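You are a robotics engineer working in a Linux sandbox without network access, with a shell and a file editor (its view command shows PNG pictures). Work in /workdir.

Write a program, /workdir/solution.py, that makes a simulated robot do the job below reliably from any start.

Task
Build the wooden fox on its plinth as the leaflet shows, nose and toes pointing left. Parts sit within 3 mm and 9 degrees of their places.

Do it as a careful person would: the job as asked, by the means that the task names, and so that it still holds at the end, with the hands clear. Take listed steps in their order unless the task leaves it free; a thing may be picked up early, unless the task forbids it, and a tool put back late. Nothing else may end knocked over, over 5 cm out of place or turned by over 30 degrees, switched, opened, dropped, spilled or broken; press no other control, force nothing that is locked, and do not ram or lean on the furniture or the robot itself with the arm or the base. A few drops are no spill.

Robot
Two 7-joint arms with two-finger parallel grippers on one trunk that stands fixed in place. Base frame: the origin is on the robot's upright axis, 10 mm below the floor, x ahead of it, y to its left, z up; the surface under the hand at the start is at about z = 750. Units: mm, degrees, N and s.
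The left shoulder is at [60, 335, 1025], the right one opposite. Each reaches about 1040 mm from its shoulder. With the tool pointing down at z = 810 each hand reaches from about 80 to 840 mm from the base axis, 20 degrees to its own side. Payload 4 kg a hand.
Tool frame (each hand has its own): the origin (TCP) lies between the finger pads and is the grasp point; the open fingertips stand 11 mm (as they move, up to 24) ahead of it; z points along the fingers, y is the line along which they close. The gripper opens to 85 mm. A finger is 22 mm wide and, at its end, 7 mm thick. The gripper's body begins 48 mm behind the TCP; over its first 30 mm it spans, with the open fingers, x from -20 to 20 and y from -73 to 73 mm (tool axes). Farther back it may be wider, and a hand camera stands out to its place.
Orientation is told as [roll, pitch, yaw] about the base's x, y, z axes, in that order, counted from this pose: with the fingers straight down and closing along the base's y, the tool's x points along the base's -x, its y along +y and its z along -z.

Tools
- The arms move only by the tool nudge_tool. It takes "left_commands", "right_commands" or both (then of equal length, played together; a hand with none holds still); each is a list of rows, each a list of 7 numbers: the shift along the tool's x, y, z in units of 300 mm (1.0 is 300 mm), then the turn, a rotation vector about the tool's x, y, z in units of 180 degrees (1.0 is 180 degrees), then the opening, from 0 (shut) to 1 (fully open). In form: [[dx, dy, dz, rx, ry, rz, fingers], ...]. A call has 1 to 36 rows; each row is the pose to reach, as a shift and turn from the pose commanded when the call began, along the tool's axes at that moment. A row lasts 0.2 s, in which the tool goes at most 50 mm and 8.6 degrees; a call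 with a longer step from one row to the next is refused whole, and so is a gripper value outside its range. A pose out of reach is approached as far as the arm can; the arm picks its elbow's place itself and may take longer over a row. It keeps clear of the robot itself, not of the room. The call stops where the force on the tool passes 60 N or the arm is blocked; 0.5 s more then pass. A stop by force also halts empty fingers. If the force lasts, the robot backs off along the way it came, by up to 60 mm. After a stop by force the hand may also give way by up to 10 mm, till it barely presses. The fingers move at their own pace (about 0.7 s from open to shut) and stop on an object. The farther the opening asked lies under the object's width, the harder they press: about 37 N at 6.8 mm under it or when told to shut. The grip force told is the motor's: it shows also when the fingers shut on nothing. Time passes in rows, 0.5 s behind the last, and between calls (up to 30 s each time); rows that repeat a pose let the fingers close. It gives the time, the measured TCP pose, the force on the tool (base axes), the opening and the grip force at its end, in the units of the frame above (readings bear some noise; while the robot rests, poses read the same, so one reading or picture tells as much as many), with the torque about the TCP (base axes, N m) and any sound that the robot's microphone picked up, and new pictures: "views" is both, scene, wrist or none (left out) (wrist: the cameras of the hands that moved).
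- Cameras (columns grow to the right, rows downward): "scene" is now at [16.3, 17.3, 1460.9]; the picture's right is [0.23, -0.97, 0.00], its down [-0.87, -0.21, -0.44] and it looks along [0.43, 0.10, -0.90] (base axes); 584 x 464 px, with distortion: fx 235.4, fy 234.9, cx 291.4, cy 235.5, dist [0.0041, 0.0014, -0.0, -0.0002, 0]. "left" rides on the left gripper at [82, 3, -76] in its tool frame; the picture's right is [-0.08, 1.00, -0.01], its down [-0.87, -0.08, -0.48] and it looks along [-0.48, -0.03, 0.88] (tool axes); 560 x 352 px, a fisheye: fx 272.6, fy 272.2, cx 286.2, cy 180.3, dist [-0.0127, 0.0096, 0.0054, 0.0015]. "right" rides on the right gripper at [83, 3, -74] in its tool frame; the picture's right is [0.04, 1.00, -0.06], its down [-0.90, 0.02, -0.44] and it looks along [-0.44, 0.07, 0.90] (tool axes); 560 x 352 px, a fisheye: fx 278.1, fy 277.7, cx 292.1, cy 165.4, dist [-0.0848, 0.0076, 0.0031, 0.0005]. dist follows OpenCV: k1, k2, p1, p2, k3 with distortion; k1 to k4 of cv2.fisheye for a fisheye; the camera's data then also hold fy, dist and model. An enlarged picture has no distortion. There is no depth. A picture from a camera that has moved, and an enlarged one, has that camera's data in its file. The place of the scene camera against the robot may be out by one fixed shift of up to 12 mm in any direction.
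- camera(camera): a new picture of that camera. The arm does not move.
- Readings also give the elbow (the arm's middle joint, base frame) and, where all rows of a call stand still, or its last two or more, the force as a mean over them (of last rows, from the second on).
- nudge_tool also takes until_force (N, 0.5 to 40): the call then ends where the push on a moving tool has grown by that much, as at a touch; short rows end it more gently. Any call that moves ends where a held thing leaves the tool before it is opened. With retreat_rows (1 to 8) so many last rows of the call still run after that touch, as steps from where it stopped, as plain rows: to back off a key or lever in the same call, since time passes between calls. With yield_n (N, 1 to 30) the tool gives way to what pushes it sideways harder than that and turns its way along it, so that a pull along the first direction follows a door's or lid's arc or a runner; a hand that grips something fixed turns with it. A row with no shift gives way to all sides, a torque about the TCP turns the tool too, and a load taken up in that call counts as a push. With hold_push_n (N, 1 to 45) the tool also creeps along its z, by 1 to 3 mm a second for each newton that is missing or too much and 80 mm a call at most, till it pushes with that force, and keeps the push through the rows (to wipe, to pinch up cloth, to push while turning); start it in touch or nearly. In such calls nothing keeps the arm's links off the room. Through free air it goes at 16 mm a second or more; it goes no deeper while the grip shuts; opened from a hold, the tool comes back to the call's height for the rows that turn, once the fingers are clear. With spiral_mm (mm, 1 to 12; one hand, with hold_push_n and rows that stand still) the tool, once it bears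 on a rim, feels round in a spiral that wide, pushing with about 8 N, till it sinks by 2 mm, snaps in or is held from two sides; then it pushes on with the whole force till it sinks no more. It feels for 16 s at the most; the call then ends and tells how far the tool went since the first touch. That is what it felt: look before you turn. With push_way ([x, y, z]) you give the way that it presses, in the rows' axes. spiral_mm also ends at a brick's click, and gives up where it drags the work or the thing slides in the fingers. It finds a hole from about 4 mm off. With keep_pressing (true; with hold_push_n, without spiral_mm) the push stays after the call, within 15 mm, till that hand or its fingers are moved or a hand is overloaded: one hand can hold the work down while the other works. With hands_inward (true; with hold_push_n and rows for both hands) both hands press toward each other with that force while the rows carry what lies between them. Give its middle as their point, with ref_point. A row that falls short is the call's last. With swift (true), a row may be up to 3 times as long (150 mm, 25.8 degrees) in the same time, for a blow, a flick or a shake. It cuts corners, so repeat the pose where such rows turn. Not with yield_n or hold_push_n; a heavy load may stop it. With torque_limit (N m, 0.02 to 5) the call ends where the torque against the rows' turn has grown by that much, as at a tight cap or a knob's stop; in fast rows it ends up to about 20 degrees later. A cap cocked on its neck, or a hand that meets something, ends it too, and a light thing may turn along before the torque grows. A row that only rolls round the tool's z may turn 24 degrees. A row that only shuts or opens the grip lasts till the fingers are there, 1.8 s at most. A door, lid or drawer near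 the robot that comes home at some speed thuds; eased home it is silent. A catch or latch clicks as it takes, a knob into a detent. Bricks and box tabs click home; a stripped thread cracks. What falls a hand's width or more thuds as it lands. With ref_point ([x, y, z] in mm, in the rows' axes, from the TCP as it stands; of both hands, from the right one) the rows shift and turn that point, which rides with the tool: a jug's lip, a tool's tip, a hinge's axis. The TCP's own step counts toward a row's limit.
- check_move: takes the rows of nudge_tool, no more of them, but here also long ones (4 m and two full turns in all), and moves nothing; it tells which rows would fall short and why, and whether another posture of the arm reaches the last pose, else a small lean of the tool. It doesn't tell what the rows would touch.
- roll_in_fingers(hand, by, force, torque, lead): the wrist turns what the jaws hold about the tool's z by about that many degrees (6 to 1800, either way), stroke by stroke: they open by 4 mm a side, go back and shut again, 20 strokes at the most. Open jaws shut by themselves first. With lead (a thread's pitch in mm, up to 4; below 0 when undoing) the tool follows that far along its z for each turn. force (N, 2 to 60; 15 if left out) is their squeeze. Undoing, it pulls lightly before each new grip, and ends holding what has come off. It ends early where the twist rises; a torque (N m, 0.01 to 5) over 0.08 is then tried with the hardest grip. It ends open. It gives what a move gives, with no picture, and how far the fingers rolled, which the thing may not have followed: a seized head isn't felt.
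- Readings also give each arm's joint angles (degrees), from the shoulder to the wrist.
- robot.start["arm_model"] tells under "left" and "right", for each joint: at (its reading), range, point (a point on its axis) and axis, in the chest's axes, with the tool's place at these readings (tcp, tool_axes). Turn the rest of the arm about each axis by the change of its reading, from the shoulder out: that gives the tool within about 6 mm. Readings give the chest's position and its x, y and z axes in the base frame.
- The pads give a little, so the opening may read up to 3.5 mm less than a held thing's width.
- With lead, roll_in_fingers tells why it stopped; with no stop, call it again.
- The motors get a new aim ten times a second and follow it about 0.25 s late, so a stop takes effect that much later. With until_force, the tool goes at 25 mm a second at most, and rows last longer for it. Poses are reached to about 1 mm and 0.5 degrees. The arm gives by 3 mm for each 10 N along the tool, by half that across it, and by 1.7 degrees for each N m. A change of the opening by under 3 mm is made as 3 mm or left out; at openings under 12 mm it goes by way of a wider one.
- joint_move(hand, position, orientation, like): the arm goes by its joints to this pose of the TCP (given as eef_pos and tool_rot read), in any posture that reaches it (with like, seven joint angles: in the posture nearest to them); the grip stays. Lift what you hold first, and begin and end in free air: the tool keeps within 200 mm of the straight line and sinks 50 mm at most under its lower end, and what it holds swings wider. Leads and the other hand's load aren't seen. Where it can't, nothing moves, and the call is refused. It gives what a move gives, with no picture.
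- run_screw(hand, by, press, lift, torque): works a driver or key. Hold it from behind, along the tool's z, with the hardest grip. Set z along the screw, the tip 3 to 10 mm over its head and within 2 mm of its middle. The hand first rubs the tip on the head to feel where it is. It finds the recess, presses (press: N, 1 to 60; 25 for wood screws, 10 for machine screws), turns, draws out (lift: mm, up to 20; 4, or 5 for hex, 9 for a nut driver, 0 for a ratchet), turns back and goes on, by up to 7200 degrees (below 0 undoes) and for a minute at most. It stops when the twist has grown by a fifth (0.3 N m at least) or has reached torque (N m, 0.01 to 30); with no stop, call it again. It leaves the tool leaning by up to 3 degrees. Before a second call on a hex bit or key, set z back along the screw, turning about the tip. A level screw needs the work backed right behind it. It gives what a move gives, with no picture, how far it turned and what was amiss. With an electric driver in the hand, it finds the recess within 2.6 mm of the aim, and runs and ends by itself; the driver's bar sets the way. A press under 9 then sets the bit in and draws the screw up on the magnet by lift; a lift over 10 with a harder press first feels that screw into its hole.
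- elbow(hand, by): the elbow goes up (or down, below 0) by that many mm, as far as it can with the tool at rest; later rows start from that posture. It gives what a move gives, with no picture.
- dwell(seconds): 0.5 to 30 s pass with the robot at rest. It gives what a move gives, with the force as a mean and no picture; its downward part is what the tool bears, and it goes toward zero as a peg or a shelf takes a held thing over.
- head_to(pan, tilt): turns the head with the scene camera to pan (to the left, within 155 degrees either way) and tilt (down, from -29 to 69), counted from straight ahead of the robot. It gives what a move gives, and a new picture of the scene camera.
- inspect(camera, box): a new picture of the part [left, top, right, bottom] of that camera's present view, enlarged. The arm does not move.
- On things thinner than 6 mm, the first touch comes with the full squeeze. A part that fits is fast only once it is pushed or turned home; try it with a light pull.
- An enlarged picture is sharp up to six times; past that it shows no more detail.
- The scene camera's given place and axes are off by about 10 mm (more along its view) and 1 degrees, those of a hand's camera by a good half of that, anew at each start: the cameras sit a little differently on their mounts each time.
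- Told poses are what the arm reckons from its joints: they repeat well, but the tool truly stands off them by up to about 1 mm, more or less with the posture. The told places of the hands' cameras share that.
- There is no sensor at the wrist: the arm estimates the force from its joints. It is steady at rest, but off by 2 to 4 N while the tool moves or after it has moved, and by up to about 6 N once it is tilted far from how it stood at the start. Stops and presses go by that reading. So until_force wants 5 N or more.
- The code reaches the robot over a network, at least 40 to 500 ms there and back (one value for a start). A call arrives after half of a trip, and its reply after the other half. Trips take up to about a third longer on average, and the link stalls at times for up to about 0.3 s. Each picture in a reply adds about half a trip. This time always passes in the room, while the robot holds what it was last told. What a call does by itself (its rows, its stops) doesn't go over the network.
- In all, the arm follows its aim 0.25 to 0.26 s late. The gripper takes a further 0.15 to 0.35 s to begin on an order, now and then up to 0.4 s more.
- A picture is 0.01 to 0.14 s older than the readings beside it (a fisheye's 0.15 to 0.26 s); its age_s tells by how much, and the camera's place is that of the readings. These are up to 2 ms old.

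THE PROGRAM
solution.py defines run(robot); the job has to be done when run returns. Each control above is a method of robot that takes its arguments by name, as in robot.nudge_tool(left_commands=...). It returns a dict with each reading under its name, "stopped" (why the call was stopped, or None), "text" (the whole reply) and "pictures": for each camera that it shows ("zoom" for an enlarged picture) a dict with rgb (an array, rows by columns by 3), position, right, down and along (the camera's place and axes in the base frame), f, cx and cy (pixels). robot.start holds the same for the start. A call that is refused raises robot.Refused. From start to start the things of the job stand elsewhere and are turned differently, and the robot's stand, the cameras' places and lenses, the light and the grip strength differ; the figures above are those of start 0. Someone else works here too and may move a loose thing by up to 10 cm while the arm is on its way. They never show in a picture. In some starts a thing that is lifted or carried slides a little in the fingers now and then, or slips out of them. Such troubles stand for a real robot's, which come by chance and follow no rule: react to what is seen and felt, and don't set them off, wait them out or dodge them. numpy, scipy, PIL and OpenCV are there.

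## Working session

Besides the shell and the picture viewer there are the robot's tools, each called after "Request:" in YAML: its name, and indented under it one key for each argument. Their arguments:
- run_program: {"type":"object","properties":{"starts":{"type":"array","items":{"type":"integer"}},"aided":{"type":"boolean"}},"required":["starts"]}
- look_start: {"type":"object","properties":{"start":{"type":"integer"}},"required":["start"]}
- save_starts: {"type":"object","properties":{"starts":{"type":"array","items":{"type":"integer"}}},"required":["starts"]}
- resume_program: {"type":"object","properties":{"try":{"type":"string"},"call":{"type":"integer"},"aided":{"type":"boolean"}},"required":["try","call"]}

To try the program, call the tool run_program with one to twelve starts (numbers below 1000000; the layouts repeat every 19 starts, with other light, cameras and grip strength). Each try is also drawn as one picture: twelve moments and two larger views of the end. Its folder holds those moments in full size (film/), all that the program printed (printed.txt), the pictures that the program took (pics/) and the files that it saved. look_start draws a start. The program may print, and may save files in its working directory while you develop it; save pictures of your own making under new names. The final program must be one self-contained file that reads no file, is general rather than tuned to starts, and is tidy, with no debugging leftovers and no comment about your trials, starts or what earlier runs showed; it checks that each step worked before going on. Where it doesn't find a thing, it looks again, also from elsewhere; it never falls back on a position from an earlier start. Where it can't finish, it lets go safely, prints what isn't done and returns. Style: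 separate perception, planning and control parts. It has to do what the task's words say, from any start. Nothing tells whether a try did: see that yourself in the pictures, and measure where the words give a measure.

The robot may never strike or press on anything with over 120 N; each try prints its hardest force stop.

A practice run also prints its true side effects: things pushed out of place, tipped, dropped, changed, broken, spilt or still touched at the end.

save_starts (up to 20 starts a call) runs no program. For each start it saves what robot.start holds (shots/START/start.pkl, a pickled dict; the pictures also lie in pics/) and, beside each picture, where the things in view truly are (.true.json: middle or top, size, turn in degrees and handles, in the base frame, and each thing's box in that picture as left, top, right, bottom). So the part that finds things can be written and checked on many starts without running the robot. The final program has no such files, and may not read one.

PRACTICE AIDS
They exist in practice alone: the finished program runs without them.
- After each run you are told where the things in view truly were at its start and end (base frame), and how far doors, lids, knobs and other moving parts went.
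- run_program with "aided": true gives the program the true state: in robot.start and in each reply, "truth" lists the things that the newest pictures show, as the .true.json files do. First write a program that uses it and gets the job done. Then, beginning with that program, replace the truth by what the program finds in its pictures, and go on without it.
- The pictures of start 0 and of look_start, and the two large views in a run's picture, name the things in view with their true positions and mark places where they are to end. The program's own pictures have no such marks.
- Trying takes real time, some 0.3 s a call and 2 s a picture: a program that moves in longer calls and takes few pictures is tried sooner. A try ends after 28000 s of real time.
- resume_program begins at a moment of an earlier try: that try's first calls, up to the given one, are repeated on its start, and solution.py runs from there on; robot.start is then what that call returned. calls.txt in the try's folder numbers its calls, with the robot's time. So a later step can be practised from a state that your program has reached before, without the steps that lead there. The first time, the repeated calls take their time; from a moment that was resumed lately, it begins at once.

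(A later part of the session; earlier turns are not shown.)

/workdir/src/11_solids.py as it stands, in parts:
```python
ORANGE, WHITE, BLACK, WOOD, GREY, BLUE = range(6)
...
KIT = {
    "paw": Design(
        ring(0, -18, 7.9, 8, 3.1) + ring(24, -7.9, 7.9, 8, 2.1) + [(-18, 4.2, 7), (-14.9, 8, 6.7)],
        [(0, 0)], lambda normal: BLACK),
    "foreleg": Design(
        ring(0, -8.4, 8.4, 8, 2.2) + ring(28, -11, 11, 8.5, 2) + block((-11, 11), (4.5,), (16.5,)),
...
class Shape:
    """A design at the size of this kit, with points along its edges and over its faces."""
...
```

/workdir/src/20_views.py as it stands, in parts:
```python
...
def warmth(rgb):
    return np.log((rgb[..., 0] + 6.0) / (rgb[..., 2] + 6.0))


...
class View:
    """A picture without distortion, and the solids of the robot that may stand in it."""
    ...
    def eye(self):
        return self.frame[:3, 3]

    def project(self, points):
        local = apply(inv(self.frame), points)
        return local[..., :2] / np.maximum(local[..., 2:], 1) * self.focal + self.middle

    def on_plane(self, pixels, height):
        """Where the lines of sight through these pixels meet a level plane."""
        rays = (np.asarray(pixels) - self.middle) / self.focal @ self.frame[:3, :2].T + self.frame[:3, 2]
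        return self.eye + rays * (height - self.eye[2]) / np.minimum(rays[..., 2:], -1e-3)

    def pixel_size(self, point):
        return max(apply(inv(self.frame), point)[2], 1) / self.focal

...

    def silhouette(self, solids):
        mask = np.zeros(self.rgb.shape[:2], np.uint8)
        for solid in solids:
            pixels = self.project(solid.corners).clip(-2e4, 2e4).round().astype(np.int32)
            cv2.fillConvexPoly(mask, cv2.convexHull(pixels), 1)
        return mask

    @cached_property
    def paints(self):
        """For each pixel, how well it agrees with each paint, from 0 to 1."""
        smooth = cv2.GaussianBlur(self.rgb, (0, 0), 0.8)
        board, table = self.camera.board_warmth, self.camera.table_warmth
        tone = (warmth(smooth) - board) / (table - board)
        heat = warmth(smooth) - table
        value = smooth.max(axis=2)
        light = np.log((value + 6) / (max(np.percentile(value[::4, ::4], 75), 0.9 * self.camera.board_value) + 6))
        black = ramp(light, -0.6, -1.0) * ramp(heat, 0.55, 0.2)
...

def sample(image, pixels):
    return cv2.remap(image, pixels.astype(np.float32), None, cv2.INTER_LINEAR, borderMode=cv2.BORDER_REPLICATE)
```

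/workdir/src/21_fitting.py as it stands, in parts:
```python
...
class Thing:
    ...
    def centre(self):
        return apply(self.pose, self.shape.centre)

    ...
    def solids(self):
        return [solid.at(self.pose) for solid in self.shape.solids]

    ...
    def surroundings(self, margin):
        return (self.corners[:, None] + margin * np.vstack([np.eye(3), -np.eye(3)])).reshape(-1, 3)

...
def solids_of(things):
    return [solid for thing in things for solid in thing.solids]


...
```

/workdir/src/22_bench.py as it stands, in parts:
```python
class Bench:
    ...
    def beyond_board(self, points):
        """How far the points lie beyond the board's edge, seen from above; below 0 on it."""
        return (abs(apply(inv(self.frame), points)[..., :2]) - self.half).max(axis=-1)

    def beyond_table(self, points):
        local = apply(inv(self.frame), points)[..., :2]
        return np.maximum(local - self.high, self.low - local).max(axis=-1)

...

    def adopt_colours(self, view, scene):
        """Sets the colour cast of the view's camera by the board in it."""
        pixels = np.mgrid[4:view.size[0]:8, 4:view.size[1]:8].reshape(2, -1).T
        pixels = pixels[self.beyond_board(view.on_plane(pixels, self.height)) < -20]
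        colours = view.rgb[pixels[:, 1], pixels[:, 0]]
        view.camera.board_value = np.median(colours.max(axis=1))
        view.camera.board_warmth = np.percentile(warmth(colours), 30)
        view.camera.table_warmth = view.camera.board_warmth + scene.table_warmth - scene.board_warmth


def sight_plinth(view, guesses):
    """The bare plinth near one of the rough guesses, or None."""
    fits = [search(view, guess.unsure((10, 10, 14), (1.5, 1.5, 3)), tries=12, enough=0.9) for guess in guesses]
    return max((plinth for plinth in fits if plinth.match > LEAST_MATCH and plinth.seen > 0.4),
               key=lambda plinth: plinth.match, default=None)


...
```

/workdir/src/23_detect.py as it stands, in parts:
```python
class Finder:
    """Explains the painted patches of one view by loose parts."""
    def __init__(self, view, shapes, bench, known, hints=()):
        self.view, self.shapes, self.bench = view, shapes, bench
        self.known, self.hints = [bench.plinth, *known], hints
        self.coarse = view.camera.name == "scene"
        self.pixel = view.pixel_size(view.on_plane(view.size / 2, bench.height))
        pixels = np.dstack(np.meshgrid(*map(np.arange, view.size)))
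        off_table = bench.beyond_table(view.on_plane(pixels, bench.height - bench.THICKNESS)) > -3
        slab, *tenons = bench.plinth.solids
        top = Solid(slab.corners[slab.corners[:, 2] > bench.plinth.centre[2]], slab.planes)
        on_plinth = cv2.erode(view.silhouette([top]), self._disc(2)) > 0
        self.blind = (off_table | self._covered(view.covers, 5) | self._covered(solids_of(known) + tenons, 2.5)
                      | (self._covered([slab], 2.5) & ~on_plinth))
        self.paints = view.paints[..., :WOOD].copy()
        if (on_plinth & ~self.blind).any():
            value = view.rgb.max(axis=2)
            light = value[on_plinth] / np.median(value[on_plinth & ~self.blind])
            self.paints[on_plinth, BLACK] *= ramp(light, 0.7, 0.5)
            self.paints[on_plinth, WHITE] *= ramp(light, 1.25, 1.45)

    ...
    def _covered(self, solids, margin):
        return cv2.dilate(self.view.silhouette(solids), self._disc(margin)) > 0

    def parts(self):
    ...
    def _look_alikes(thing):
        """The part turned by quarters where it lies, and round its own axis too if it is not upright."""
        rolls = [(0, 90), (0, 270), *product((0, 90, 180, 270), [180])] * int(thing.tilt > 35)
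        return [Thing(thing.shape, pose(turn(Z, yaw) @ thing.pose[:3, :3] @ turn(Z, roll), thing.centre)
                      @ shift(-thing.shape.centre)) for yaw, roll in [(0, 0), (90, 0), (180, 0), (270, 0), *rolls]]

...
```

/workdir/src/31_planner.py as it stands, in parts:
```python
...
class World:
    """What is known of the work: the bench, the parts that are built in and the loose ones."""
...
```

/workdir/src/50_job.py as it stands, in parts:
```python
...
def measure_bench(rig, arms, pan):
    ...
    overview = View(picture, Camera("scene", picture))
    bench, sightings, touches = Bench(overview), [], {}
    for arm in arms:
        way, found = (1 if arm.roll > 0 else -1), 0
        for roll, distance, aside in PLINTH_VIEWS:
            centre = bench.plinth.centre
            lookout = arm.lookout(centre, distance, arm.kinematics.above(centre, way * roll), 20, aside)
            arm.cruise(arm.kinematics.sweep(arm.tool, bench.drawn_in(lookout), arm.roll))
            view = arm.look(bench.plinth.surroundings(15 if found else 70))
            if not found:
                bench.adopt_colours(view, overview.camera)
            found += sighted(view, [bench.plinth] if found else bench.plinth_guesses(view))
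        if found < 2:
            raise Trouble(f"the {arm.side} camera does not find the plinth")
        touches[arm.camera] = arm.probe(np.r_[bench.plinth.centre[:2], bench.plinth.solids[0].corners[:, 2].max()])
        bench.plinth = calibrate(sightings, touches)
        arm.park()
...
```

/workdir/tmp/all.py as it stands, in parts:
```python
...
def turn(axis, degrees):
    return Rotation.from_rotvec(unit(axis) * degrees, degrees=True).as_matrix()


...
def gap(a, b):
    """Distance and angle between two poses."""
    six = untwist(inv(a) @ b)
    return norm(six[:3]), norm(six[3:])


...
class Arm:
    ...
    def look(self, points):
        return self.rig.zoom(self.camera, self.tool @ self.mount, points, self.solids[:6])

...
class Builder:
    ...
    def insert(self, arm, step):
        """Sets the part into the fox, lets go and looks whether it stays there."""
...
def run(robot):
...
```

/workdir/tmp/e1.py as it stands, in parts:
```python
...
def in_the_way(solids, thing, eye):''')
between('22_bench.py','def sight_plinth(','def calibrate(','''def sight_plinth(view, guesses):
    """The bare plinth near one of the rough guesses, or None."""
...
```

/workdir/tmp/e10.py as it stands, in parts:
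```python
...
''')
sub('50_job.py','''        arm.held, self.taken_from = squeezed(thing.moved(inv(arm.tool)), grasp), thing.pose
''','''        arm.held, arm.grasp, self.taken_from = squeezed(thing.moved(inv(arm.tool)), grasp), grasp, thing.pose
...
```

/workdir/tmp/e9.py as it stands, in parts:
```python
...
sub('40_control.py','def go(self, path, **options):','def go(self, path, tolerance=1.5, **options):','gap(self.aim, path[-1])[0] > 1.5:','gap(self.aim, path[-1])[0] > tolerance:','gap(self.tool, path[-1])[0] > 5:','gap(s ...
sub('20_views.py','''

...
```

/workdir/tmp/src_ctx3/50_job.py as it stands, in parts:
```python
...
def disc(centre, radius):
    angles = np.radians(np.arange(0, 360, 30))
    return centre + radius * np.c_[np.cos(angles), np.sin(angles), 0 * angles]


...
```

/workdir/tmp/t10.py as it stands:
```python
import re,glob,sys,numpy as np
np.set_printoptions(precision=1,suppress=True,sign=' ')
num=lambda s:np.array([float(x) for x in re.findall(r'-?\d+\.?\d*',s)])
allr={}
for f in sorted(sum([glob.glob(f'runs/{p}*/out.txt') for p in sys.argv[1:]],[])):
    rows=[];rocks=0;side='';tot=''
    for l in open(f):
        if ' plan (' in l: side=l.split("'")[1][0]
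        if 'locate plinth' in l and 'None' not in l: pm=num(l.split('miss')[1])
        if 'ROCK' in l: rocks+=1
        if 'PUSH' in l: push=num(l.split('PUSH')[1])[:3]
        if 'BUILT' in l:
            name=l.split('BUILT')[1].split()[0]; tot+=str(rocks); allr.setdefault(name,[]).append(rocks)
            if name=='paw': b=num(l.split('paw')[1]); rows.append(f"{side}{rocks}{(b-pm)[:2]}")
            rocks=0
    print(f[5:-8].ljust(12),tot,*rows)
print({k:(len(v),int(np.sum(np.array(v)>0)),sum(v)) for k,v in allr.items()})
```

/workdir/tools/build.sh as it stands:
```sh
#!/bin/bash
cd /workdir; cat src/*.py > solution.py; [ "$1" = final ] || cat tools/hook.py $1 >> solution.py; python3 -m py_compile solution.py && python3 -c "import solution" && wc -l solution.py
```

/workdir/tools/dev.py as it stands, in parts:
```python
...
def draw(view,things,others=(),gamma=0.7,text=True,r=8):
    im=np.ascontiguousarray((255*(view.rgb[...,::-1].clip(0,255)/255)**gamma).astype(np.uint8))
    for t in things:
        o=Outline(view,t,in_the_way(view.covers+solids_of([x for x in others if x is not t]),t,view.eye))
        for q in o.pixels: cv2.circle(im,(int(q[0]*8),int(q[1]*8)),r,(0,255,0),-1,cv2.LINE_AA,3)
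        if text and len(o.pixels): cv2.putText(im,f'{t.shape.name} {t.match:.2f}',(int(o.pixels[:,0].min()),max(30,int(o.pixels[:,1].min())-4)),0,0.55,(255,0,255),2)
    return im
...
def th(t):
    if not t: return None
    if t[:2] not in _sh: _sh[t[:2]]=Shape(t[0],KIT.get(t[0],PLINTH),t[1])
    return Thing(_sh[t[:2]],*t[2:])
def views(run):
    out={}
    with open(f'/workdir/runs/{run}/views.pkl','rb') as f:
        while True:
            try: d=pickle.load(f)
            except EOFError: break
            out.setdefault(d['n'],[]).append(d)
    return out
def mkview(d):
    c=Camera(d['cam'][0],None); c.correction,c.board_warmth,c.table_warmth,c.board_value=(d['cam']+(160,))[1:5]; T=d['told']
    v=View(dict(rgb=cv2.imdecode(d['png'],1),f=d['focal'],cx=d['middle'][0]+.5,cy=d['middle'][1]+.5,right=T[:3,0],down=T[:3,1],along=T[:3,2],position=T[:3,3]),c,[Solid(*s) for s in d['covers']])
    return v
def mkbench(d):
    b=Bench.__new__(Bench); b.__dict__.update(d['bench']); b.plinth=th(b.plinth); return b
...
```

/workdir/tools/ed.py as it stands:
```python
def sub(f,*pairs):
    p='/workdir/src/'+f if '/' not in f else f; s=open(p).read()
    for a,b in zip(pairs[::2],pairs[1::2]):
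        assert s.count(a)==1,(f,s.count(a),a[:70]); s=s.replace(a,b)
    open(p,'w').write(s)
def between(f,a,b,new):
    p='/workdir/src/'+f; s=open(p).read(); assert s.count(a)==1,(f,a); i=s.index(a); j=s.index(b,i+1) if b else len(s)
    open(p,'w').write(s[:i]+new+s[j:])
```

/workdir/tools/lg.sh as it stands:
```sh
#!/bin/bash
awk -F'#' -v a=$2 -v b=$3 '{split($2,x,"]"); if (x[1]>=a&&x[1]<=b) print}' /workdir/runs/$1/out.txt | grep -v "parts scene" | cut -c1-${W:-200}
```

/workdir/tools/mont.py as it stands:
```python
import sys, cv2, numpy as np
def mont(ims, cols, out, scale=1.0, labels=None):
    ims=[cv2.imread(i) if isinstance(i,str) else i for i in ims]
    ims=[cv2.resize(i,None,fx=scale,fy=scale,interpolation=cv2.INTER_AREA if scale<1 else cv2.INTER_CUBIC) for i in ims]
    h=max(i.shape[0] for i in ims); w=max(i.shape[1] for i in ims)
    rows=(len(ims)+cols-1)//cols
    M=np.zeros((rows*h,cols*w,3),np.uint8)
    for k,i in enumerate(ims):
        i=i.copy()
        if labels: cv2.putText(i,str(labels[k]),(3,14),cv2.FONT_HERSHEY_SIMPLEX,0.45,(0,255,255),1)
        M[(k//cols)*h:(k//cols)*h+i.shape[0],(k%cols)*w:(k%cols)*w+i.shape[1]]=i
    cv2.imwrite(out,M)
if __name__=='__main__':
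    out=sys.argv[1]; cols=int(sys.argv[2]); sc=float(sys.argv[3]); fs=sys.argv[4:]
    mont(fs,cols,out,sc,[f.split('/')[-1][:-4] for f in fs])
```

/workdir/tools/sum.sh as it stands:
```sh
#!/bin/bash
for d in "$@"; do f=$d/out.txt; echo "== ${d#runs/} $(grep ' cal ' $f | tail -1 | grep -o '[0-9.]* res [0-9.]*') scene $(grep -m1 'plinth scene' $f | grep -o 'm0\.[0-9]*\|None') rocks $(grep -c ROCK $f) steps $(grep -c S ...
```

```bash
cd /workdir; tools/sum.sh runs/021*
```

```text
== 021_start2013 1.0182 res 0.6 scene m0.80 rocks 0 steps 19 looks 25 reviews 1 elbows 88 [917 1059 #617] END
1  the head is not where it was seen  #470
== 021_start2014 0.9276 res 0.58 scene m0.71 rocks 0 steps 17 looks 20 reviews 1 elbows 51 [836 1027 #506] END
== 021_start2015 0.9281 res 0.68 scene m0.78 rocks 4 steps 20 looks 27 reviews 2 elbows 79 [946 1187 #663] END
1  the right arm : : the held thing left the tool  #530
== 021_start2016 1.0627 res 0.71 scene m0.66 rocks 0 steps 20 looks 26 reviews 3 elbows 81 [1166 1289 #658] END
1  the left arm : : the held thing left the tool  #128
1  the right arm : : the held thing left the tool  #395
== 021_start2017 1.0187 res 0.63 scene m0.72 rocks 2 steps 18 looks 23 reviews 1 elbows 50 [983 1183 #543] END
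== 021_start2018 1.0067 res 0.53 scene m0.76 rocks 5 steps 19 looks 26 reviews 3 elbows 70 [902 1105 #637] END
1  the right arm : : the held thing left the tool  #255
1  the left arm : : the held thing left the tool  #432
== 021_start2019 1.0559 res 0.57 scene m0.73 rocks 1 steps 17 looks 22 reviews 1 elbows 76 [890 1048 #586] END
== 021_start2020 0.9982 res 0.56 scene m0.76 rocks 0 steps 29 looks 147 reviews 0 elbows 180 [3806 4547 #1930] END
1  the paw is not where it was seen  #208
12  no way was found to take the tip  #789 #904 #984 #1071
== 021_start2021 0.9564 res 0.64 scene m0.69 rocks 0 steps 18 looks 20 reviews 1 elbows 57 [734 933 #530] END
== 021_start2022 0.9398 res 0.59 scene m0.84 rocks 0 steps 18 looks 29 reviews 1 elbows 61 [909 1138 #589] END
== 021_start2023 0.9993 res 0.56 scene m0.65 rocks 1 steps 17 looks 22 reviews 1 elbows 50 [920 1096 #512] END
== 021_start2026 0.9493 res 0.77 scene m0.67 rocks 1 steps 18 looks 21 reviews 2 elbows 50 [777 998 #546] END
1  the chest under it is not seen in its place  #375
```

```bash
cd /workdir && grep -n "SURVEY\|STEP tip" runs/021_start2020/out.txt | head -4 | cut -c1-250; grep "parts scene" runs/021_start2020/out.txt | grep -o "tip@[^;]*" | sort | uniq -c | sort -rn | head -4; W=210 tools/lg.sh 021_start2020 500 800 | grep -v "elbow" | grep -A40 "STEP tip" | head -42
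```

```text
44:[81 209 #65] SURVEY 15 ['back', 'chest', 'ear', 'ear', 'foreleg', 'haunch', 'head', 'neck', 'paw', 'paw', 'paw', 'tail', 'thigh', 'thigh', 'tip']
116:[230 370 #163] SURVEY 12 ['back', 'chest', 'ear', 'ear', 'foreleg', 'haunch', 'head', 'neck', 'tail', 'thigh', 'thigh', 'tip']
152:[336 481 #225] SURVEY 14 ['back', 'chest', 'ear', 'ear', 'foreleg', 'foreleg', 'haunch', 'head', 'neck', 'paw', 'tail', 'thigh', 'thigh', 'tip']
340:[679 859 #461] SURVEY 6 ['ear', 'ear', 'head', 'neck', 'tail', 'tip']
     20 tip@[ 451.5 -410.8 741.5] yaw -139.0 tilt 0.0 m0.79 p0.98 s1.00
     18 tip@[ 451.5 -410.7 741.5] yaw -138.9 tilt 0.0 m0.79 p0.98 s1.00
      8 tip@[ 451.5 -410.8 741.5] yaw -139.0 tilt 0.0 m0.78 p0.98 s1.00
      8 tip@[ 451.4 -410.8 741.6] yaw -139.1 tilt 0.0 m0.77 p0.99 s1.00
[1061 1321 #694] STEP tip (100, 0)
[1061 1337 #694]  plan ('left', 'tip@[587.4 16.2 780.1] yaw 117.1 tilt 105.1 m0.67 p0.91 s0.54', ([ -0., 20., 16., -58., -22., -32.]), (31.0), 45, ([442., 1., 759., 23., 104., 42.]))
[1085 1349 #697]  parts left 
[1085 1349 #697]  plan ('right', 'tip@[ 451.5 -410.7 741.5] yaw -138.9 tilt 0.0 m0.78 p0.98 s1.00', ([ -3., 0., 24., 0., -10., 0.]), (31.7), 46, None)
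[1093 1354 #700]  parts right 
[1097 1381 #711] SURVEY 2 ['tip', 'tip']
[1097 1394 #711]  plan ('left', 'tip@[587.2 16. 780.4] yaw 118.0 tilt 107.0 m0.72 p0.90 s0.50', ([ -0., 20., 16., -58., -22., -32.]), (31.0), 45, ([442., 1., 759., 23., 104., 42.]))
[1130 1403 #713]  parts left 
[1130 1403 #713]  plan ('right', 'tip@[ 451.5 -410.8 741.5] yaw -139.0 tilt 0.0 m0.79 p0.98 s1.00', ([ -3., 0., 24., 0., -10., 0.]), (31.7), 46, None)
[1138 1408 #716]  parts right 
[1142 1433 #727] SURVEY 2 ['tip', 'tip']
[1142 1446 #727]  plan ('left', 'tip@[587.2 16. 780.3] yaw 116.7 tilt 105.5 m0.68 p0.91 s0.51', ([ -0., 20., 16., -58., -22., -32.]), (31.0), 45, ([442., 1., 759., 23., 104., 42.]))
[1176 1455 #730]  parts left 
[1176 1456 #730]  plan ('right', 'tip@[ 451.6 -410.7 741.5] yaw -138.9 tilt 0.0 m0.77 p0.98 s1.00', ([ -3., 0., 24., 0., -10., 0.]), (31.7), 46, None)
[1185 1461 #735]  parts right 
[1188 1486 #746] SURVEY 1 ['tip']
[1188 1486 #746]  plan ('right', 'tip@[ 451.5 -410.8 741.5] yaw -139.0 tilt 0.0 m0.79 p0.98 s1.00', ([ -3., 0., 24., 0., -10., 0.]), (31.7), 46, None)
[1212 1492 #752]  parts right 
[1218 1519 #765] SURVEY 1 ['tip']
[1218 1519 #765]  plan ('right', 'tip@[ 451.5 -410.8 741.5] yaw -138.9 tilt 0.0 m0.79 p0.98 s1.00', ([ -3., 0., 24., 0., -10., 0.]), (31.7), 46, None)
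[1240 1524 #771]  parts right 
[1243 1551 #782] SURVEY 1 ['tip']
[1243 1551 #782]  plan ('right', 'tip@[ 451.5 -410.7 741.5] yaw -138.9 tilt 0.0 m0.78 p0.99 s1.00', ([ -3., 0., 24., 0., -10., 0.]), (31.7), 46, None)
[1270 1558 #789]  parts right 
[1270 1558 #789] TROUBLE no way was found to take the tip
[1270 1558 #789] STEP tip (100, 0)
[1273 1584 #800] SURVEY 1 ['tip']
[1273 1584 #800]  plan ('right', 'tip@[ 451.5 -410.8 741.5] yaw -139.0 tilt 0.0 m0.79 p0.98 s1.00', ([ -3., 0., 24., 0., -10., 0.]), (31.7), 46, None)
```

```bash
cd /workdir && cat > tmp/t13.py <<'E'
import sys; sys.path.insert(0,'tools')
from dev import *
vs=views('021_start2020'); ims=[]
for n in (700,752):
    d=vs[n][0]; v=mkview(d); print(d['cam'][2:]); 
    ims+=[draw(v,[],gamma=1),(v.paints[...,[WHITE,WOOD,ORANGE]]*255).astype(np.uint8)]
    p=v.project(np.array([451.5,-410.8,752])).astype(int); 
    for dx in (-30,0,30): c=v.rgb[p[1],p[0]+dx]; print(c,(warmth(c)-v.camera.board_warmth)/(v.camera.table_warmth-v.camera.board_warmth))
for n in range(701,712):
    for d in vs.get(n,[]):
        if d['result']: ims.append(draw(mkview(d),[th(x) for x in d['result']],gamma=1))
print(d['cam'][2:])
ims=[cv2.resize(i,(420,300)) for i in ims][:6]; ims+=[0*ims[0]]*(-len(ims)%3)
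cv2.imwrite('tmp/a.png',np.vstack([np.hstack(ims[i:i+3]) for i in range(0,len(ims),3)]))
E
python3 tmp/t13.py
```

```text
(np.float32(-0.30979624), np.float32(0.06160626), np.float32(205.15286))
[206.91 205.91 205.07] 0.8574087
[212.17 210.74 210.52] 0.8545197
[196.1  192.07 187.24] 0.9548337
(np.float32(-0.30979624), np.float32(0.06160626), np.float32(205.15286))
[152.47 151.22 143.62] 0.9889657
[203.05 202.07 198.17] 0.89783263
[216.72 215.13 213.75] 0.870273
(np.float32(-0.31440306), np.float32(0.05372347), 0)
```

View /workdir/tmp/a.png

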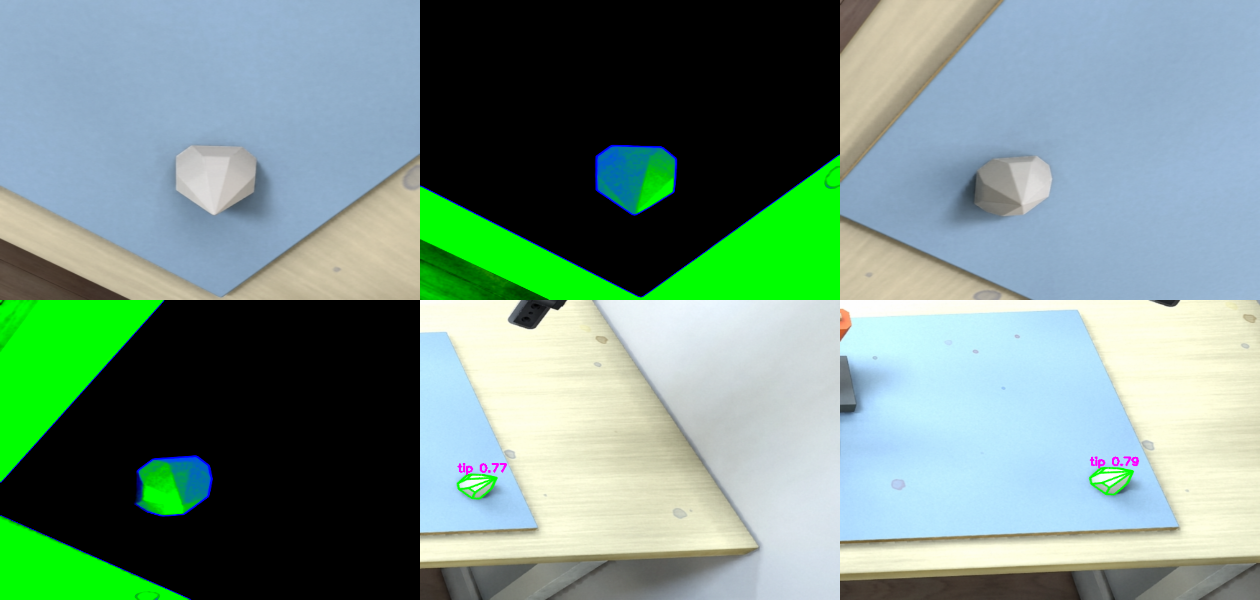

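```bash
cd /workdir && cat > tmp/t14.py <<'E'
import sys; sys.path.insert(0,'tools')
from dev import *
def job(run):
    vs=views(run); T={};W={};C={};B={}
    for n in sorted(vs):
        if n>720: break
        for d in vs[n]:
            if d['kind']!='find': continue
            v=mkview(d); b=mkbench(d); c=v.camera; C[c.name]=c
            px=np.mgrid[4:v.size[0]:8,4:v.size[1]:8].reshape(2,-1).T; P=v.on_plane(px,b.height); bb=b.beyond_board(P); w=warmth(v.rgb)
            T.setdefault(c.name,[]).extend(w[px[:,1],px[:,0]][(bb>8)&(bb<35)])
            for t in map(th,d['result']):
                if t.shape.name in('tip','neck') and t.match>0.7:
                    m=cv2.erode(v.silhouette(t.solids[:1]),np.ones((7,7)))>0; m&=v.paints[...,ORANGE]<0.2; W.setdefault(c.name,[]).extend(w[m][::5])
    o=run[4:].ljust(10)
    for k in ('scene','left','right'):
        c=C[k]; o+=f" | {k[0]} b{c.board_warmth:.2f} used {c.table_warmth-c.board_warmth:.2f} tab {np.median(T[k])-c.board_warmth:.2f} wh "+(str((np.percentile(W[k],[10,50,90])-c.board_warmth).round(2)) if k in W else '-')
    return o
from multiprocessing import Pool
print('\n'.join(Pool(2).map(job,[r[5:] for r in sys.argv[1:]])))
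E
python3 tmp/t14.py runs/021* runs/020* 2>/dev/null
```

```text
start2013  | s b-0.22 used 0.49 tab 0.49 wh [0.27 0.29 0.51] | l b-0.26 used 0.49 tab 0.50 wh [0.3  0.32 0.44] | r b-0.26 used 0.49 tab 0.52 wh [0.29 0.3  0.34]
start2014  | s b-0.22 used 0.39 tab 0.39 wh [0.25 0.28 0.33] | l b-0.19 used 0.39 tab 0.40 wh - | r b-0.25 used 0.39 tab 0.40 wh [0.28 0.3  0.35]
start2015  | s b-0.27 used 0.57 tab 0.58 wh [0.28 0.32 0.41] | l b-0.34 used 0.57 tab 0.59 wh [0.29 0.34 0.57] | r b-0.43 used 0.57 tab 0.59 wh [0.32 0.34 0.38]
start2016  | s b-0.20 used 0.39 tab 0.39 wh [0.22 0.25 0.29] | l b-0.19 used 0.39 tab 0.39 wh [0.26 0.27 0.41] | r b-0.18 used 0.39 tab 0.40 wh [0.23 0.28 0.3 ]
start2017  | s b-0.15 used 0.52 tab 0.52 wh [0.27 0.29 0.33] | l b-0.15 used 0.52 tab 0.52 wh [0.3  0.31 0.41] | r b-0.33 used 0.52 tab 0.54 wh [0.31 0.32 0.36]
start2018  | s b-0.14 used 0.38 tab 0.40 wh [0.2  0.23 0.44] | l b-0.28 used 0.38 tab 0.41 wh [0.23 0.26 0.51] | r b-0.19 used 0.38 tab 0.43 wh [0.26 0.29 0.32]
start2019  | s b-0.38 used 0.50 tab 0.51 wh [0.3  0.34 0.46] | l b-0.37 used 0.50 tab 0.52 wh [0.39 0.4  0.52] | r b-0.31 used 0.50 tab 0.54 wh [0.34 0.35 0.38]
start2020  | s b-0.31 used 0.37 tab 0.36 wh [0.26 0.31 0.32] | l b-0.41 used 0.37 tab 0.51 wh - | r b-0.31 used 0.37 tab 0.51 wh -
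start2021  | s b-0.19 used 0.47 tab 0.47 wh [0.24 0.26 0.4 ] | l b-0.14 used 0.47 tab 0.46 wh [0.25 0.26 0.33] | r b-0.20 used 0.47 tab 0.48 wh [0.24 0.24 0.26]
start2022  | s b-0.16 used 0.41 tab 0.42 wh [0.24 0.25 0.45] | l b-0.15 used 0.41 tab 0.43 wh [0.26 0.31 0.35] | r b-0.19 used 0.41 tab 0.43 wh [0.25 0.27 0.34]
start2023  | s b-0.27 used 0.45 tab 0.46 wh [0.22 0.27 0.45] | l b-0.30 used 0.45 tab 0.45 wh - | r b-0.31 used 0.45 tab 0.47 wh [0.23 0.29 0.3 ]
start2026  | s b-0.28 used 0.39 tab 0.40 wh [0.23 0.25 0.32] | l b-0.28 used 0.39 tab 0.40 wh - | r b-0.24 used 0.39 tab 0.41 wh [0.26 0.27 0.35]
start10    | s b-0.10 used 0.46 tab 0.47 wh [0.25 0.28 0.57] | l b-0.20 used 0.46 tab 0.47 wh [0.2  0.21 0.39] | r b-0.16 used 0.46 tab 0.48 wh [0.29 0.31 0.34]
start12    | s b-0.20 used 0.49 tab 0.49 wh [0.28 0.31 0.38] | l b-0.25 used 0.49 tab 0.48 wh - | r b-0.31 used 0.49 tab 0.50 wh [0.31 0.32 0.44]
start14    | s b-0.12 used 0.48 tab 0.48 wh [0.23 0.3  0.33] | l b-0.21 used 0.48 tab 0.49 wh [0.27 0.32 0.61] | r b-0.21 used 0.48 tab 0.49 wh [0.3  0.31 0.42]
start17    | s b-0.19 used 0.41 tab 0.41 wh [0.26 0.27 0.33] | l b-0.18 used 0.41 tab 0.42 wh [0.27 0.29 0.3 ] | r b-0.25 used 0.41 tab 0.43 wh [0.28 0.28 0.37]
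start18    | s b-0.20 used 0.46 tab 0.47 wh [0.3  0.34 0.43] | l b-0.14 used 0.46 tab 0.48 wh [0.35 0.36 0.39] | r b-0.15 used 0.46 tab 0.49 wh [0.29 0.32 0.39]
start2     | s b-0.33 used 0.49 tab 0.49 wh [0.28 0.3  0.34] | l b-0.31 used 0.49 tab 0.48 wh [0.31 0.33 0.61] | r b-0.34 used 0.49 tab 0.50 wh [0.29 0.32 0.35]
start4     | s b-0.22 used 0.45 tab 0.47 wh [0.3  0.32 0.5 ] | l b-0.17 used 0.45 tab 0.48 wh [0.3  0.35 0.61] | r b-0.18 used 0.45 tab 0.50 wh [0.24 0.33 0.38]
```

```bash
cd /workdir && python3 - <<'E'
import sys; sys.path.insert(0,'tools')
from ed import *
between('22_bench.py','    def adopt_colours','def sight_plinth','''    def adopt_colours(self, view, scene):
        """Sets the colour cast of the view's camera by the board in it and the table round that.
        If too little of the table shows, the two differ as they do for the scene camera."""
        pixels = np.argwhere(view.silhouette(view.covers) == 0)[::29, ::-1]
        colours, places = view.rgb[pixels[:, 1], pixels[:, 0]], view.on_plane(pixels, self.height)
        board = colours[self.beyond_board(places) < -20]
        table = colours[(abs(self.beyond_board(places) - 35) < 20) & (self.beyond_table(places) < 0)]
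        camera = view.camera
        camera.board_value = np.median(board.max(axis=1))
        camera.board_warmth = np.percentile(warmth(board), 30)
        camera.table_warmth = camera.board_warmth + scene.table_warmth - scene.board_warmth
        if len(table) > 100:
            camera.table_warmth = max(np.median(warmth(table)), camera.table_warmth)


''')
sub('50_job.py','arm.look(bench.plinth.surroundings(15 if found else 70))','arm.look(bench.plinth.surroundings(15) if found else disc(centre, 190))')
E
cat > tmp/t15.py <<'E'
import sys; sys.path.insert(0,'tools')
from dev import *
def job(run):
    vs=views(run); ds=[d for n in sorted(vs) for d in vs[n]]; f=next(d for d in ds if d['kind']=='find'); b=mkbench(f); sc=mkview(f).camera; o=run[4:]+f' {sc.table_warmth-sc.board_warmth:.2f}'; sc.table_warmth=-9
    for k in ('left','right'):
        v=mkview(next(d for d in ds if d['kind']=='plinth' and d['cam'][0]==k)); c=v.camera; old=c.board_warmth
        b.adopt_colours(v,sc); o+=f" | {v.size} {v.pixel_size(b.plinth.centre)*v.size//1} {c.board_warmth-old:.2f} {c.table_warmth-c.board_warmth:.2f}"
    return o
from multiprocessing import Pool
print('\n'.join(Pool(2).map(job,[r[5:] for r in sys.argv[1:]])))
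E
python3 tmp/t15.py runs/021*
```

```text
start2013 0.49 | [560 560] [409. 409.] 0.00 0.52 | [560 560] [388. 388.] 0.00 0.52
start2014 0.39 | [560 560] [384. 384.] -0.00 0.41 | [560 560] [383. 383.] 0.00 0.40
start2015 0.57 | [560 560] [381. 381.] -0.00 0.60 | [560 560] [375. 375.] -0.00 0.59
start2016 0.39 | [560 560] [393. 393.] -0.00 0.41 | [560 560] [412. 412.] -0.00 0.41
start2017 0.52 | [560 560] [373. 373.] 0.00 0.54 | [560 560] [388. 388.] 0.00 0.54
start2018 0.38 | [560 560] [420. 420.] -0.00 0.42 | [560 560] [398. 398.] -0.00 0.41
start2019 0.50 | [560 560] [392. 392.] 0.00 0.49 | [560 560] [374. 374.] 0.00 0.53
start2020 0.37 | [560 560] [411. 411.] 0.00 0.53 | [560 560] [393. 393.] 0.00 0.49
start2021 0.47 | [560 560] [358. 358.] -0.00 0.48 | [560 560] [386. 386.] -0.00 0.48
start2022 0.41 | [560 560] [384. 384.] 0.00 0.43 | [560 560] [386. 386.] 0.00 0.42
start2023 0.45 | [560 560] [383. 383.] 0.00 0.48 | [560 560] [388. 388.] 0.00 0.48
start2026 0.39 | [560 560] [439. 439.] -0.00 0.41 | [560 560] [376. 376.] 0.00 0.41
```

```bash
cd /workdir && python3 - <<'E'
import sys; sys.path.insert(0,'tools')
from ed import *
sub('50_job.py','arm.look(bench.plinth.surroundings(15) if found else disc(centre, 190))','arm.look(bench.plinth.surroundings(15 if found else 70))')
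between('20_views.py','    @cached_property\n    def lenient','def sample(','''    def whitened(self, least):
        """The view with its pixels counted as white by at least so much."""
        view = copy(self)
        view.paints = self.paints.copy()
        view.paints[..., WHITE] = np.maximum(self.paints[..., WHITE], least)
        return view

    @cached_property
    def lenient(self):
        """The view for things that are known to be there: warm or dim light does not rule white out."""
        return self.whitened(1 - self.paints[..., [ORANGE, BLUE, BLACK]] @ [1, 1, 0.5])


''')
sub('23_detect.py','''        off_table = bench.beyond_table(view.on_plane(pixels, bench.height - bench.THICKNESS)) > -3
''','''        places = view.on_plane(pixels, bench.height - bench.THICKNESS)
        off_table = bench.beyond_table(places) > -3
''','''        self.paints = view.paints[..., :WOOD].copy()
''','''        # A warm white looks like the table, so it counts only on the board or where a white part was seen.
        pale = solids_of(hint for hint in hints if np.mean(hint.shape.face_paints == WHITE) > 0.6)
        trusted = (bench.beyond_board(places) < -12) | self._covered(pale, 1)
        self.view = view.whitened(trusted * view.paints[..., WOOD] * (1 - view.paints[..., ORANGE]))
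        self.paints = self.view.paints[..., :WOOD].copy()
''')
E
cat > tmp/t16.py <<'E'
import sys; sys.path.insert(0,'tools')
from dev import *
def job(run):
    out=[]; vs=views(run); m=[]
    for n in sorted(vs):
        if n>800: break
        for d in vs[n]:
            if d['kind']!='find' or (d['cam'][0]=='scene' and n>90): continue
            old=[th(x) for x in d['result']]; b=mkbench(d); w=World(b)
            new=Finder(mkview(d),[th((k,w.scale,np.eye(4))).shape for k in KIT],b,[th(x) for x in d['built']],[th(x) for x in d['hints']]).parts()
            same=lambda a,c:a.shape.name==c.shape.name and norm(a.centre-c.centre)<4 and (gap(a.pose,c.pose)[1]<10 or a.shape.reversible and gap(a.pose,c.pose)[1]>170)
            m+=[(a.match,c.match) for a in old for c in new if same(a,c)]
            f=lambda t:f"{t.shape.name}{t.centre[:2].round()}t{t.tilt:.0f}m{t.match:.2f}"
            lost=[f(a) for a in old if not any(same(a,c) for c in new)]; got=[f(c) for c in new if not any(same(a,c) for a in old)]
            if lost or got: out.append(f"{run[9:]} {n} {d['cam'][0]} -{' '.join(lost)} +{' '.join(got)}")
    return '\n'.join(out+[f"{run} {len(m)} {np.mean(m,axis=0).round(3).tolist()}"])
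print({k:round(np.mean(Shape(k,KIT[k]).face_paints==WHITE),2) for k in('neck','head','chest')})
from multiprocessing import Pool
print('\n'.join(Pool(2).map(job,sys.argv[1:],1)))
E
time python3 tmp/t16.py 021_start20{20,13,14,19}
```

```text
{'neck': np.float64(0.73), 'head': np.float64(0.37), 'chest': np.float64(0.49)}
2020 57 scene - +head[ 693. -430.]t0m0.75
2020 64 scene -tip[427. 235.]t132m0.57 +
2020 167 right - +tip[ 449. -413.]t0m0.82
2020 171 right - +tip[ 449. -413.]t0m0.76
2020 188 left - +neck[421. 229.]t0m0.64
2020 450 left - +neck[422. 229.]t0m0.69
2020 463 left - +neck[422. 229.]t0m0.68
2020 476 left - +neck[422. 229.]t0m0.70
2020 489 left - +neck[422. 229.]t0m0.68
2020 509 left - +neck[422. 229.]t0m0.83
2020 527 left - +neck[422. 229.]t0m0.66
2020 543 left - +neck[422. 229.]t0m0.84
2020 700 right - +tip[ 449. -413.]t0m0.80
2020 716 right - +tip[ 449. -413.]t0m0.81
2020 735 right - +tip[ 449. -413.]t0m0.83
2020 752 right - +tip[ 449. -413.]t0m0.88
2020 771 right - +tip[ 449. -413.]t0m0.81
2020 789 right - +tip[ 449. -414.]t0m0.77
021_start2020 72 [0.801, 0.806]
2013 58 scene - +head[647. 322.]t33m0.50
021_start2013 72 [0.803, 0.803]
2014 56 scene - +head[ 421. -294.]t0m0.70
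2014 57 scene -neck[ 542. -209.]t0m0.72 +neck[ 535. -207.]t174m0.55
021_start2014 63 [0.815, 0.815]
2019 61 scene -foreleg[353.  -9.]t0m0.70 +foreleg[357.  -9.]t0m0.75
2019 64 scene -neck[476. 233.]t0m0.89 +neck[470. 230.]t171m0.78
021_start2019 67 [0.778, 0.778]
real	2m33.185s
user	4m14.821s
sys	0m1.604s
```

```bash
cd /workdir && python3 - <<'E'
import sys; sys.path.insert(0,'tools')
from ed import *
sub('23_detect.py','''        """The part turned by quarters where it lies, and round its own axis too if it is not upright."""
''','''        """The part turned by quarters where it lies, and rolled over too if it is not upright."""
        axis = X if thing.tilt > 160 else Z
''','@ turn(Z, roll), thing.centre)','@ turn(axis, roll), thing.centre)')
E
time python3 tmp/t16.py 021_start20{14,19,15,16,17,18,21,22,23,26}
```

```text
{'neck': np.float64(0.73), 'head': np.float64(0.37), 'chest': np.float64(0.49)}
2014 56 scene - +head[ 421. -294.]t0m0.70
021_start2014 64 [0.813, 0.813]
2019 61 scene -foreleg[353.  -9.]t0m0.70 +foreleg[357.  -9.]t0m0.75
2019 64 scene -neck[476. 233.]t0m0.89 +neck[469. 226.]t173m0.67
021_start2019 67 [0.778, 0.778]
2015 58 scene -paw[469. 178.]t114m0.81 +paw[472. 179.]t0m0.76
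2015 60 scene -paw[462. 175.]t176m0.82 +paw[472. 178.]t0m0.77
021_start2015 72 [0.824, 0.824]
2016 59 scene -paw[ 454. -221.]t180m0.63 +paw[ 466. -224.]t0m0.73
2016 60 scene -paw[472. 139.]t180m0.63 +paw[483. 141.]t0m0.77
021_start2016 77 [0.816, 0.816]
2017 59 scene -paw[ 525. -113.]t180m0.50 +paw[ 532. -115.]t110m0.75
2017 61 scene - +paw[ 533. -115.]t0m0.79
021_start2017 70 [0.825, 0.825]
2018 60 scene - +tail[ 575. -160.]t150m0.62
2018 61 scene -thigh[ 576. -158.]t180m0.52 +
021_start2018 74 [0.84, 0.84]
2021 57 scene -neck[452. 115.]t0m0.79 +neck[447. 114.]t124m0.59
021_start2021 58 [0.811, 0.811]
2022 59 scene -paw[503. -66.]t175m0.87 paw[529. 249.]t107m0.81 +back[736. 141.]t32m0.54 paw[514. -67.]t0m0.75 paw[531. 250.]t0m0.77
2022 61 scene -haunch[609. 317.]t0m0.54 +chest[607. 318.]t0m0.81
2022 62 scene -haunch[609. 317.]t0m0.55 +chest[607. 318.]t0m0.81
021_start2022 65 [0.825, 0.825]
2023 52 scene -tail[ 471. -322.]t142m0.57 +
2023 57 scene -paw[ 455. -126.]t116m0.69 +paw[ 458. -127.]t0m0.80
021_start2023 70 [0.831, 0.831]
2026 61 scene -neck[ 615. -191.]t0m0.78 +neck[ 608. -189.]t139m0.58
2026 63 scene -neck[ 615. -191.]t0m0.79 +neck[ 608. -190.]t141m0.56
2026 64 scene -neck[ 615. -191.]t0m0.76 +neck[ 608. -189.]t140m0.52
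021_start2026 58 [0.796, 0.796]
real	5m13.247s
user	9m41.958s
sys	0m3.491s
```

```bash
cd /workdir && W=200 tools/lg.sh 021_start2026 372 392 | grep -v "elbow\|plan \|fingers\|feel"; echo; W=240 tools/lg.sh 021_start2020 163 226 | grep -v "elbow" | cut -c1-200; python3 tmp/t10.py 021
```

```text
[528 655 #374]  locate plinth@[612.3 16.9 740.1] yaw -93.5 tilt 0.0 m0.52 p0.96 s0.69 miss [ 0.05 0.57 0.17 0.02 -0.01 0.05]
[528 655 #374]  locate back@[611.2 -22.4 834. ] yaw -93.4 tilt 0.9 m0.68 p0.99 s0.58 miss [-0.56 -0.3 0.44 -0.25 -0.22 -0.21]
[528 657 #375]  locate chest@[613.1 17.1 810.1] yaw -93.3 tilt 0.5 m0.89 p0.99 s0.72 miss [-0.32 -0.37 0.64 -0.03 0.02 0.54]
[528 657 #375] TROUBLE the chest under it is not seen in its place
[528 657 #375] STEP neck (-10, 0)
[534 665 #378]  locate neck@[ 617. -193.3 765.8] yaw -33.3 tilt 0.4 m0.90 p0.99 s0.95 miss [-0.02 0.44 -0.14 -0.07 0.17 -0.08]
[538 672 #381] REVIEW
[541 676 #383]  locate None miss None
[541 677 #383]  locate None miss None
[546 679 #385]  locate back@[610.4 -22.9 833.6] yaw -93.7 tilt 0.6 m0.82 p0.99 s1.00 miss [-0.07 -1.13 -0. -0.75 -0.7 -0.47]
[546 679 #385]  BUILT back [ 0.03 1.08 2.51 0.43 -0.4 -0.1 ]
[550 684 #387]  parts right neck@[ 617.4 -194.5 740.8] yaw -33.5 tilt 0.1 m0.81 p1.00 s1.00
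[553 686 #389]  locate neck@[ 617.1 -194.2 740.7] yaw -33.5 tilt 0.2 m0.96 p1.00 s1.00 miss [-0.41 0.13 -0.13 -0.08 -0.07 -0.06]

[230 370 #163] SURVEY 12 ['back', 'chest', 'ear', 'ear', 'foreleg', 'haunch', 'head', 'neck', 'tail', 'thigh', 'thigh', 'tip']
[257 374 #167]  parts right 
[260 377 #169]  parts right head@[ 692.8 -423.3 740.7] yaw 71.0 tilt 0.1 m0.74 p0.98 s1.00
[264 380 #171]  parts right thigh@[ 567.7 -289.3 741.2] yaw -80.0 tilt 0.0 m0.90 p0.95 s1.00
[267 383 #173]  parts right head@[ 692.7 -423.6 740.9] yaw 71.4 tilt 0.1 m0.76 p0.95 s0.82; tail@[ 621.5 -241.8 740.7] yaw 113.0 tilt 0.1 m0.81 p0.94 s1.00; thigh@[ 567.6 -289.2 741.4] yaw -79.4 tilt 
[272 387 #175]  parts right thigh@[392.1 -56.3 741.4] yaw 45.3 tilt 0.2 m0.79 p0.95 s0.96
[275 390 #177]  parts right back@[684.8 -75.7 741.2] yaw 74.9 tilt 0.1 m0.91 p0.96 s1.00; tail@[ 621.9 -242. 741.4] yaw 111.8 tilt 0.0 m0.78 p0.93 s1.00
[287 398 #184]  parts left thigh@[391.7 -57.4 741.1] yaw 44.9 tilt 0.1 m0.73 p0.93 s1.00
[290 401 #186]  parts left back@[684.7 -76.7 741.8] yaw -105.0 tilt 0.1 m0.87 p0.98 s1.00
[294 407 #188]  parts left chest@[375.7 158.6 741.3] yaw -127.9 tilt 0.1 m0.71 p0.93 s1.00; foreleg@[522.1 147. 741.2] yaw 75.2 tilt 0.1 m0.89 p0.91 s1.00; ear@[576.7 176.5 741.4] yaw 157.4 tilt 0.0 m
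[294 407 #188]  plan ('left', 'paw@[410.6 314.4 741.2] yaw -68.1 tilt 0.1 m0.74 p0.91 s1.00', ([ 3., -0., 36., 16., -0., 179.]), (16.0), 25, None)
[300 412 #190]  parts left paw@[410.7 313.9 741.1] yaw -69.1 tilt 0.1 m0.72 p0.92 s1.00; foreleg@[370.8 317.8 741.2] yaw 105.2 tilt 0.0 m0.71 p0.94 s1.00
[300 413 #190]  plan ('left', 'paw@[410.7 313.9 741.1] yaw -69.1 tilt 0.1 m0.72 p0.92 s1.00', ([ 3., 0., 36., 0., 10., 0.]), (16.0), 25, None)
[312 420 #197]  parts left foreleg@[371. 317.9 741.1] yaw 104.8 tilt 0.0 m0.89 p0.92 s1.00; paw@[411.1 313.8 741. ] yaw -68.8 tilt 0.1 m0.81 p0.93 s1.00
[312 420 #197]  plan ('left', 'paw@[411.1 313.8 741. ] yaw -68.8 tilt 0.1 m0.81 p0.93 s1.00', ([ 3., -0., 36., 16., -0., 179.]), (16.0), 25, None)
[324 431 #208]  locate None miss None
[324 431 #208] TROUBLE the paw is not where it was seen
[324 431 #208] STEP paw (80, -18)
[324 431 #208]  plan ('left', 'paw@[411.1 313.8 741. ] yaw -68.8 tilt 0.1 m0.81 p0.93 s1.00', ([12., 0., 36., 0., 20., 0.]), (16.0), 30, ([ 450., 15., 742., -0., -0., -100.]))
[332 437 #214]  parts left foreleg@[370.9 317.9 741.2] yaw -75.0 tilt 0.0 m0.91 p0.92 s1.00
[336 481 #225] SURVEY 14 ['back', 'chest', 'ear', 'ear', 'foreleg', 'foreleg', 'haunch', 'head', 'neck', 'paw', 'tail', 'thigh', 'thigh', 'tip']
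[336 481 #225]  plan ('left', 'paw@[476.9 285.2 741.4] yaw -73.4 tilt 0.2 m0.77 p0.91 s1.00', ([-1., 0., 35., 0., 0., 0.]), (16.0), 30, None)
021_start2013 000000000000000000000 l0[-0.6 -0.6] l0[-0.  -0.2] r0[-0.1 -0.1] r0[ 0.2 -0.1]
021_start2014 000000000000000000000 r0[ 0.1  0.1] l0[-0.2  0.7] r0[ 0.  -0.2] r0[-0.1  0. ]
021_start2015 000000200000000000020000 l0[-0.3  0.1] l0[-0.  0.] l0[ 0.  -0.4] l0[-0.2  0.2]
021_start2016 00000000000000000000000000 l0[-0.9 -0. ] l0[ 0.6 -0.3] l0[ 0.5 -0.3] l0[ 0.  -0.5] r0[-0.  -0.1] l0[ 0.6 -0.5]
021_start2017 000000000000000200000 l0[ 0.2  0.2] r0[ 0.4 -0.1] r0[ 0.2  0.2] r0[-0.1  0.5]
021_start2018 032000000000000000000000000 l0[ 0.3  0.1] r3[ 0.9 -0.1] r2[ 0.4  0.2] l0[ 0.1  0.2] r0[ 1.8 -2.2] r0[ 1.2 -2.2]
021_start2019 010000000000000000000 r0[ 0.4  0.3] r1[ 0.4 -0. ] r0[-1.2 -0.6] l0[ 0.4  0.1]
021_start2020 0000000000000000 l0[-0.3 -0.2] l0[ 0.1  0.4] r0[-0.3 -0.6] l0[ 0.2  0.6]
021_start2021 000000000000000000000 l0[ 0.   0.2] r0[ 0.2  0.2] r0[ 0.3 -0.1] l0[ 0.2  0.2]
021_start2022 000000000000000000000 l0[-0.2 -0. ] l0[-0.1  0. ] l0[-0.4 -0.5] l0[ 0.3  0.2]
021_start2023 100000000000000000000 r1[-0.  0.] l0[ 0.1 -0.2] l0[-0.2 -0.1] l0[ 0.3  0.1]
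021_start2026 0001000000000000000000 r0[-0.2  0.3] l0[-0.4  0. ] r0[-0.7 -0.2] l1[ 0.1 -0.4]
{'paw': (52, 5, 8), 'foreleg': (28, 0, 0), 'thigh': (24, 1, 2), 'haunch': (14, 0, 0), 'chest': (13, 0, 0), 'back': (25, 0, 0), 'neck': (12, 0, 0), 'head': (12, 0, 0), 'ear': (48, 0, 0), 'tail': (12, 1, 2), 'tip': (22, 1, 2)}
```

```bash
cd /workdir && cat > tmp/t17.py <<'E'
import sys; sys.path.insert(0,'tools')
from dev import *
W=View.whitened
def job(run):
    out=[]; vs=views(run)
    for n in sorted(vs):
        for d in vs[n]:
            if d['kind']!='find' or d['cam'][0]=='scene': continue
            old=[t for t in map(th,d['result']) if t.shape.name in('neck','tip') and t.seen>.9 and t.match>.7]
            if not old: continue
            b=mkbench(d); w=World(b); r=[]
            for f in (lambda v,l:v,W):
                View.whitened=f
                new=Finder(mkview(d),[th((k,w.scale,np.eye(4))).shape for k in KIT],b,[th(x) for x in d['built']],[th(x) for x in d['hints'] if x[0] not in('neck','tip')]).parts()
                a=old[0]; c=[c for c in new if norm(a.centre-c.centre)<15]
                r.append('-' if not c else ('' if c[0].shape.name==a.shape.name and gap(a.pose,c[0].pose)[1]<10 else 'BAD')+f'{c[0].match*100:.0f}')
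            out.append(a.shape.name[0]+'/'.join(r))
    return run[9:]+' '+' '.join(out)
from multiprocessing import Pool
print('\n'.join(Pool(2).map(job,[r[5:] for r in sys.argv[1:]],1)))
E
time python3 tmp/t17.py runs/021* runs/020*
```

```text
2013 n89/89 t80/80 t84/84 t80/80
2014 n87/87 n91/91 t88/88
2015 n85/85 t77/77 t82/82 t83/83
2016 n78/78 t85/85
2017 n92/91 t88/88 t89/89
2018 n89/89 t77/77 n94/94 t83/83
2019 t83/83 n92/92 t86/86
2020 
2021 n81/81 t87/87 t88/88 t85/85
2022 t76/76 t83/83 n91/91 t77/77 t83/83
2023 n94/94 t89/89
2026 t80/80 n81/81 n81/81 t86/86
10 t77/77 n94/94 t82/82
12 n90/90 t73/82
14 t80/81 n92/92 t86/86
17 n94/94 t88/88
18 n90/90 t82/82 t81/82 t76/76
2 n84/84 t78/78 t83/83
4 n90/BAD59 n88/88 t80/80
real	0m59.032s
user	1m49.932s
sys	0m2.035s
```

```bash
cd /workdir && python3 - <<'E'
import sys; sys.path.insert(0,'tools')
from ed import *
between('23_detect.py','        # A warm white looks','        self.paints = self.view','''        if not self.coarse:
            # A warm white looks like the table: it counts only on the board and where a white part was seen.
            pale = solids_of(hint for hint in hints if np.mean(hint.shape.face_paints == WHITE) > 0.6)
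            trusted = (bench.beyond_board(places) < -12) | self._covered(pale, 1)
            self.view = view.whitened(trusted * view.paints[..., WOOD] * (1 - view.paints[..., ORANGE]))
''')
E
tools/build.sh; rm -rf runs/016* runs/018_start{11,15,16,6}; python3 -c "print([(s,s%19) for s in (2020,2024,2025,2027,2028,2029,2030,2031,31415,271828,555555,987654)])"
```

```text
2095 solution.py
[(2020, 6), (2024, 10), (2025, 11), (2027, 13), (2028, 14), (2029, 15), (2030, 16), (2031, 17), (31415, 8), (271828, 14), (555555, 14), (987654, 15)]
```

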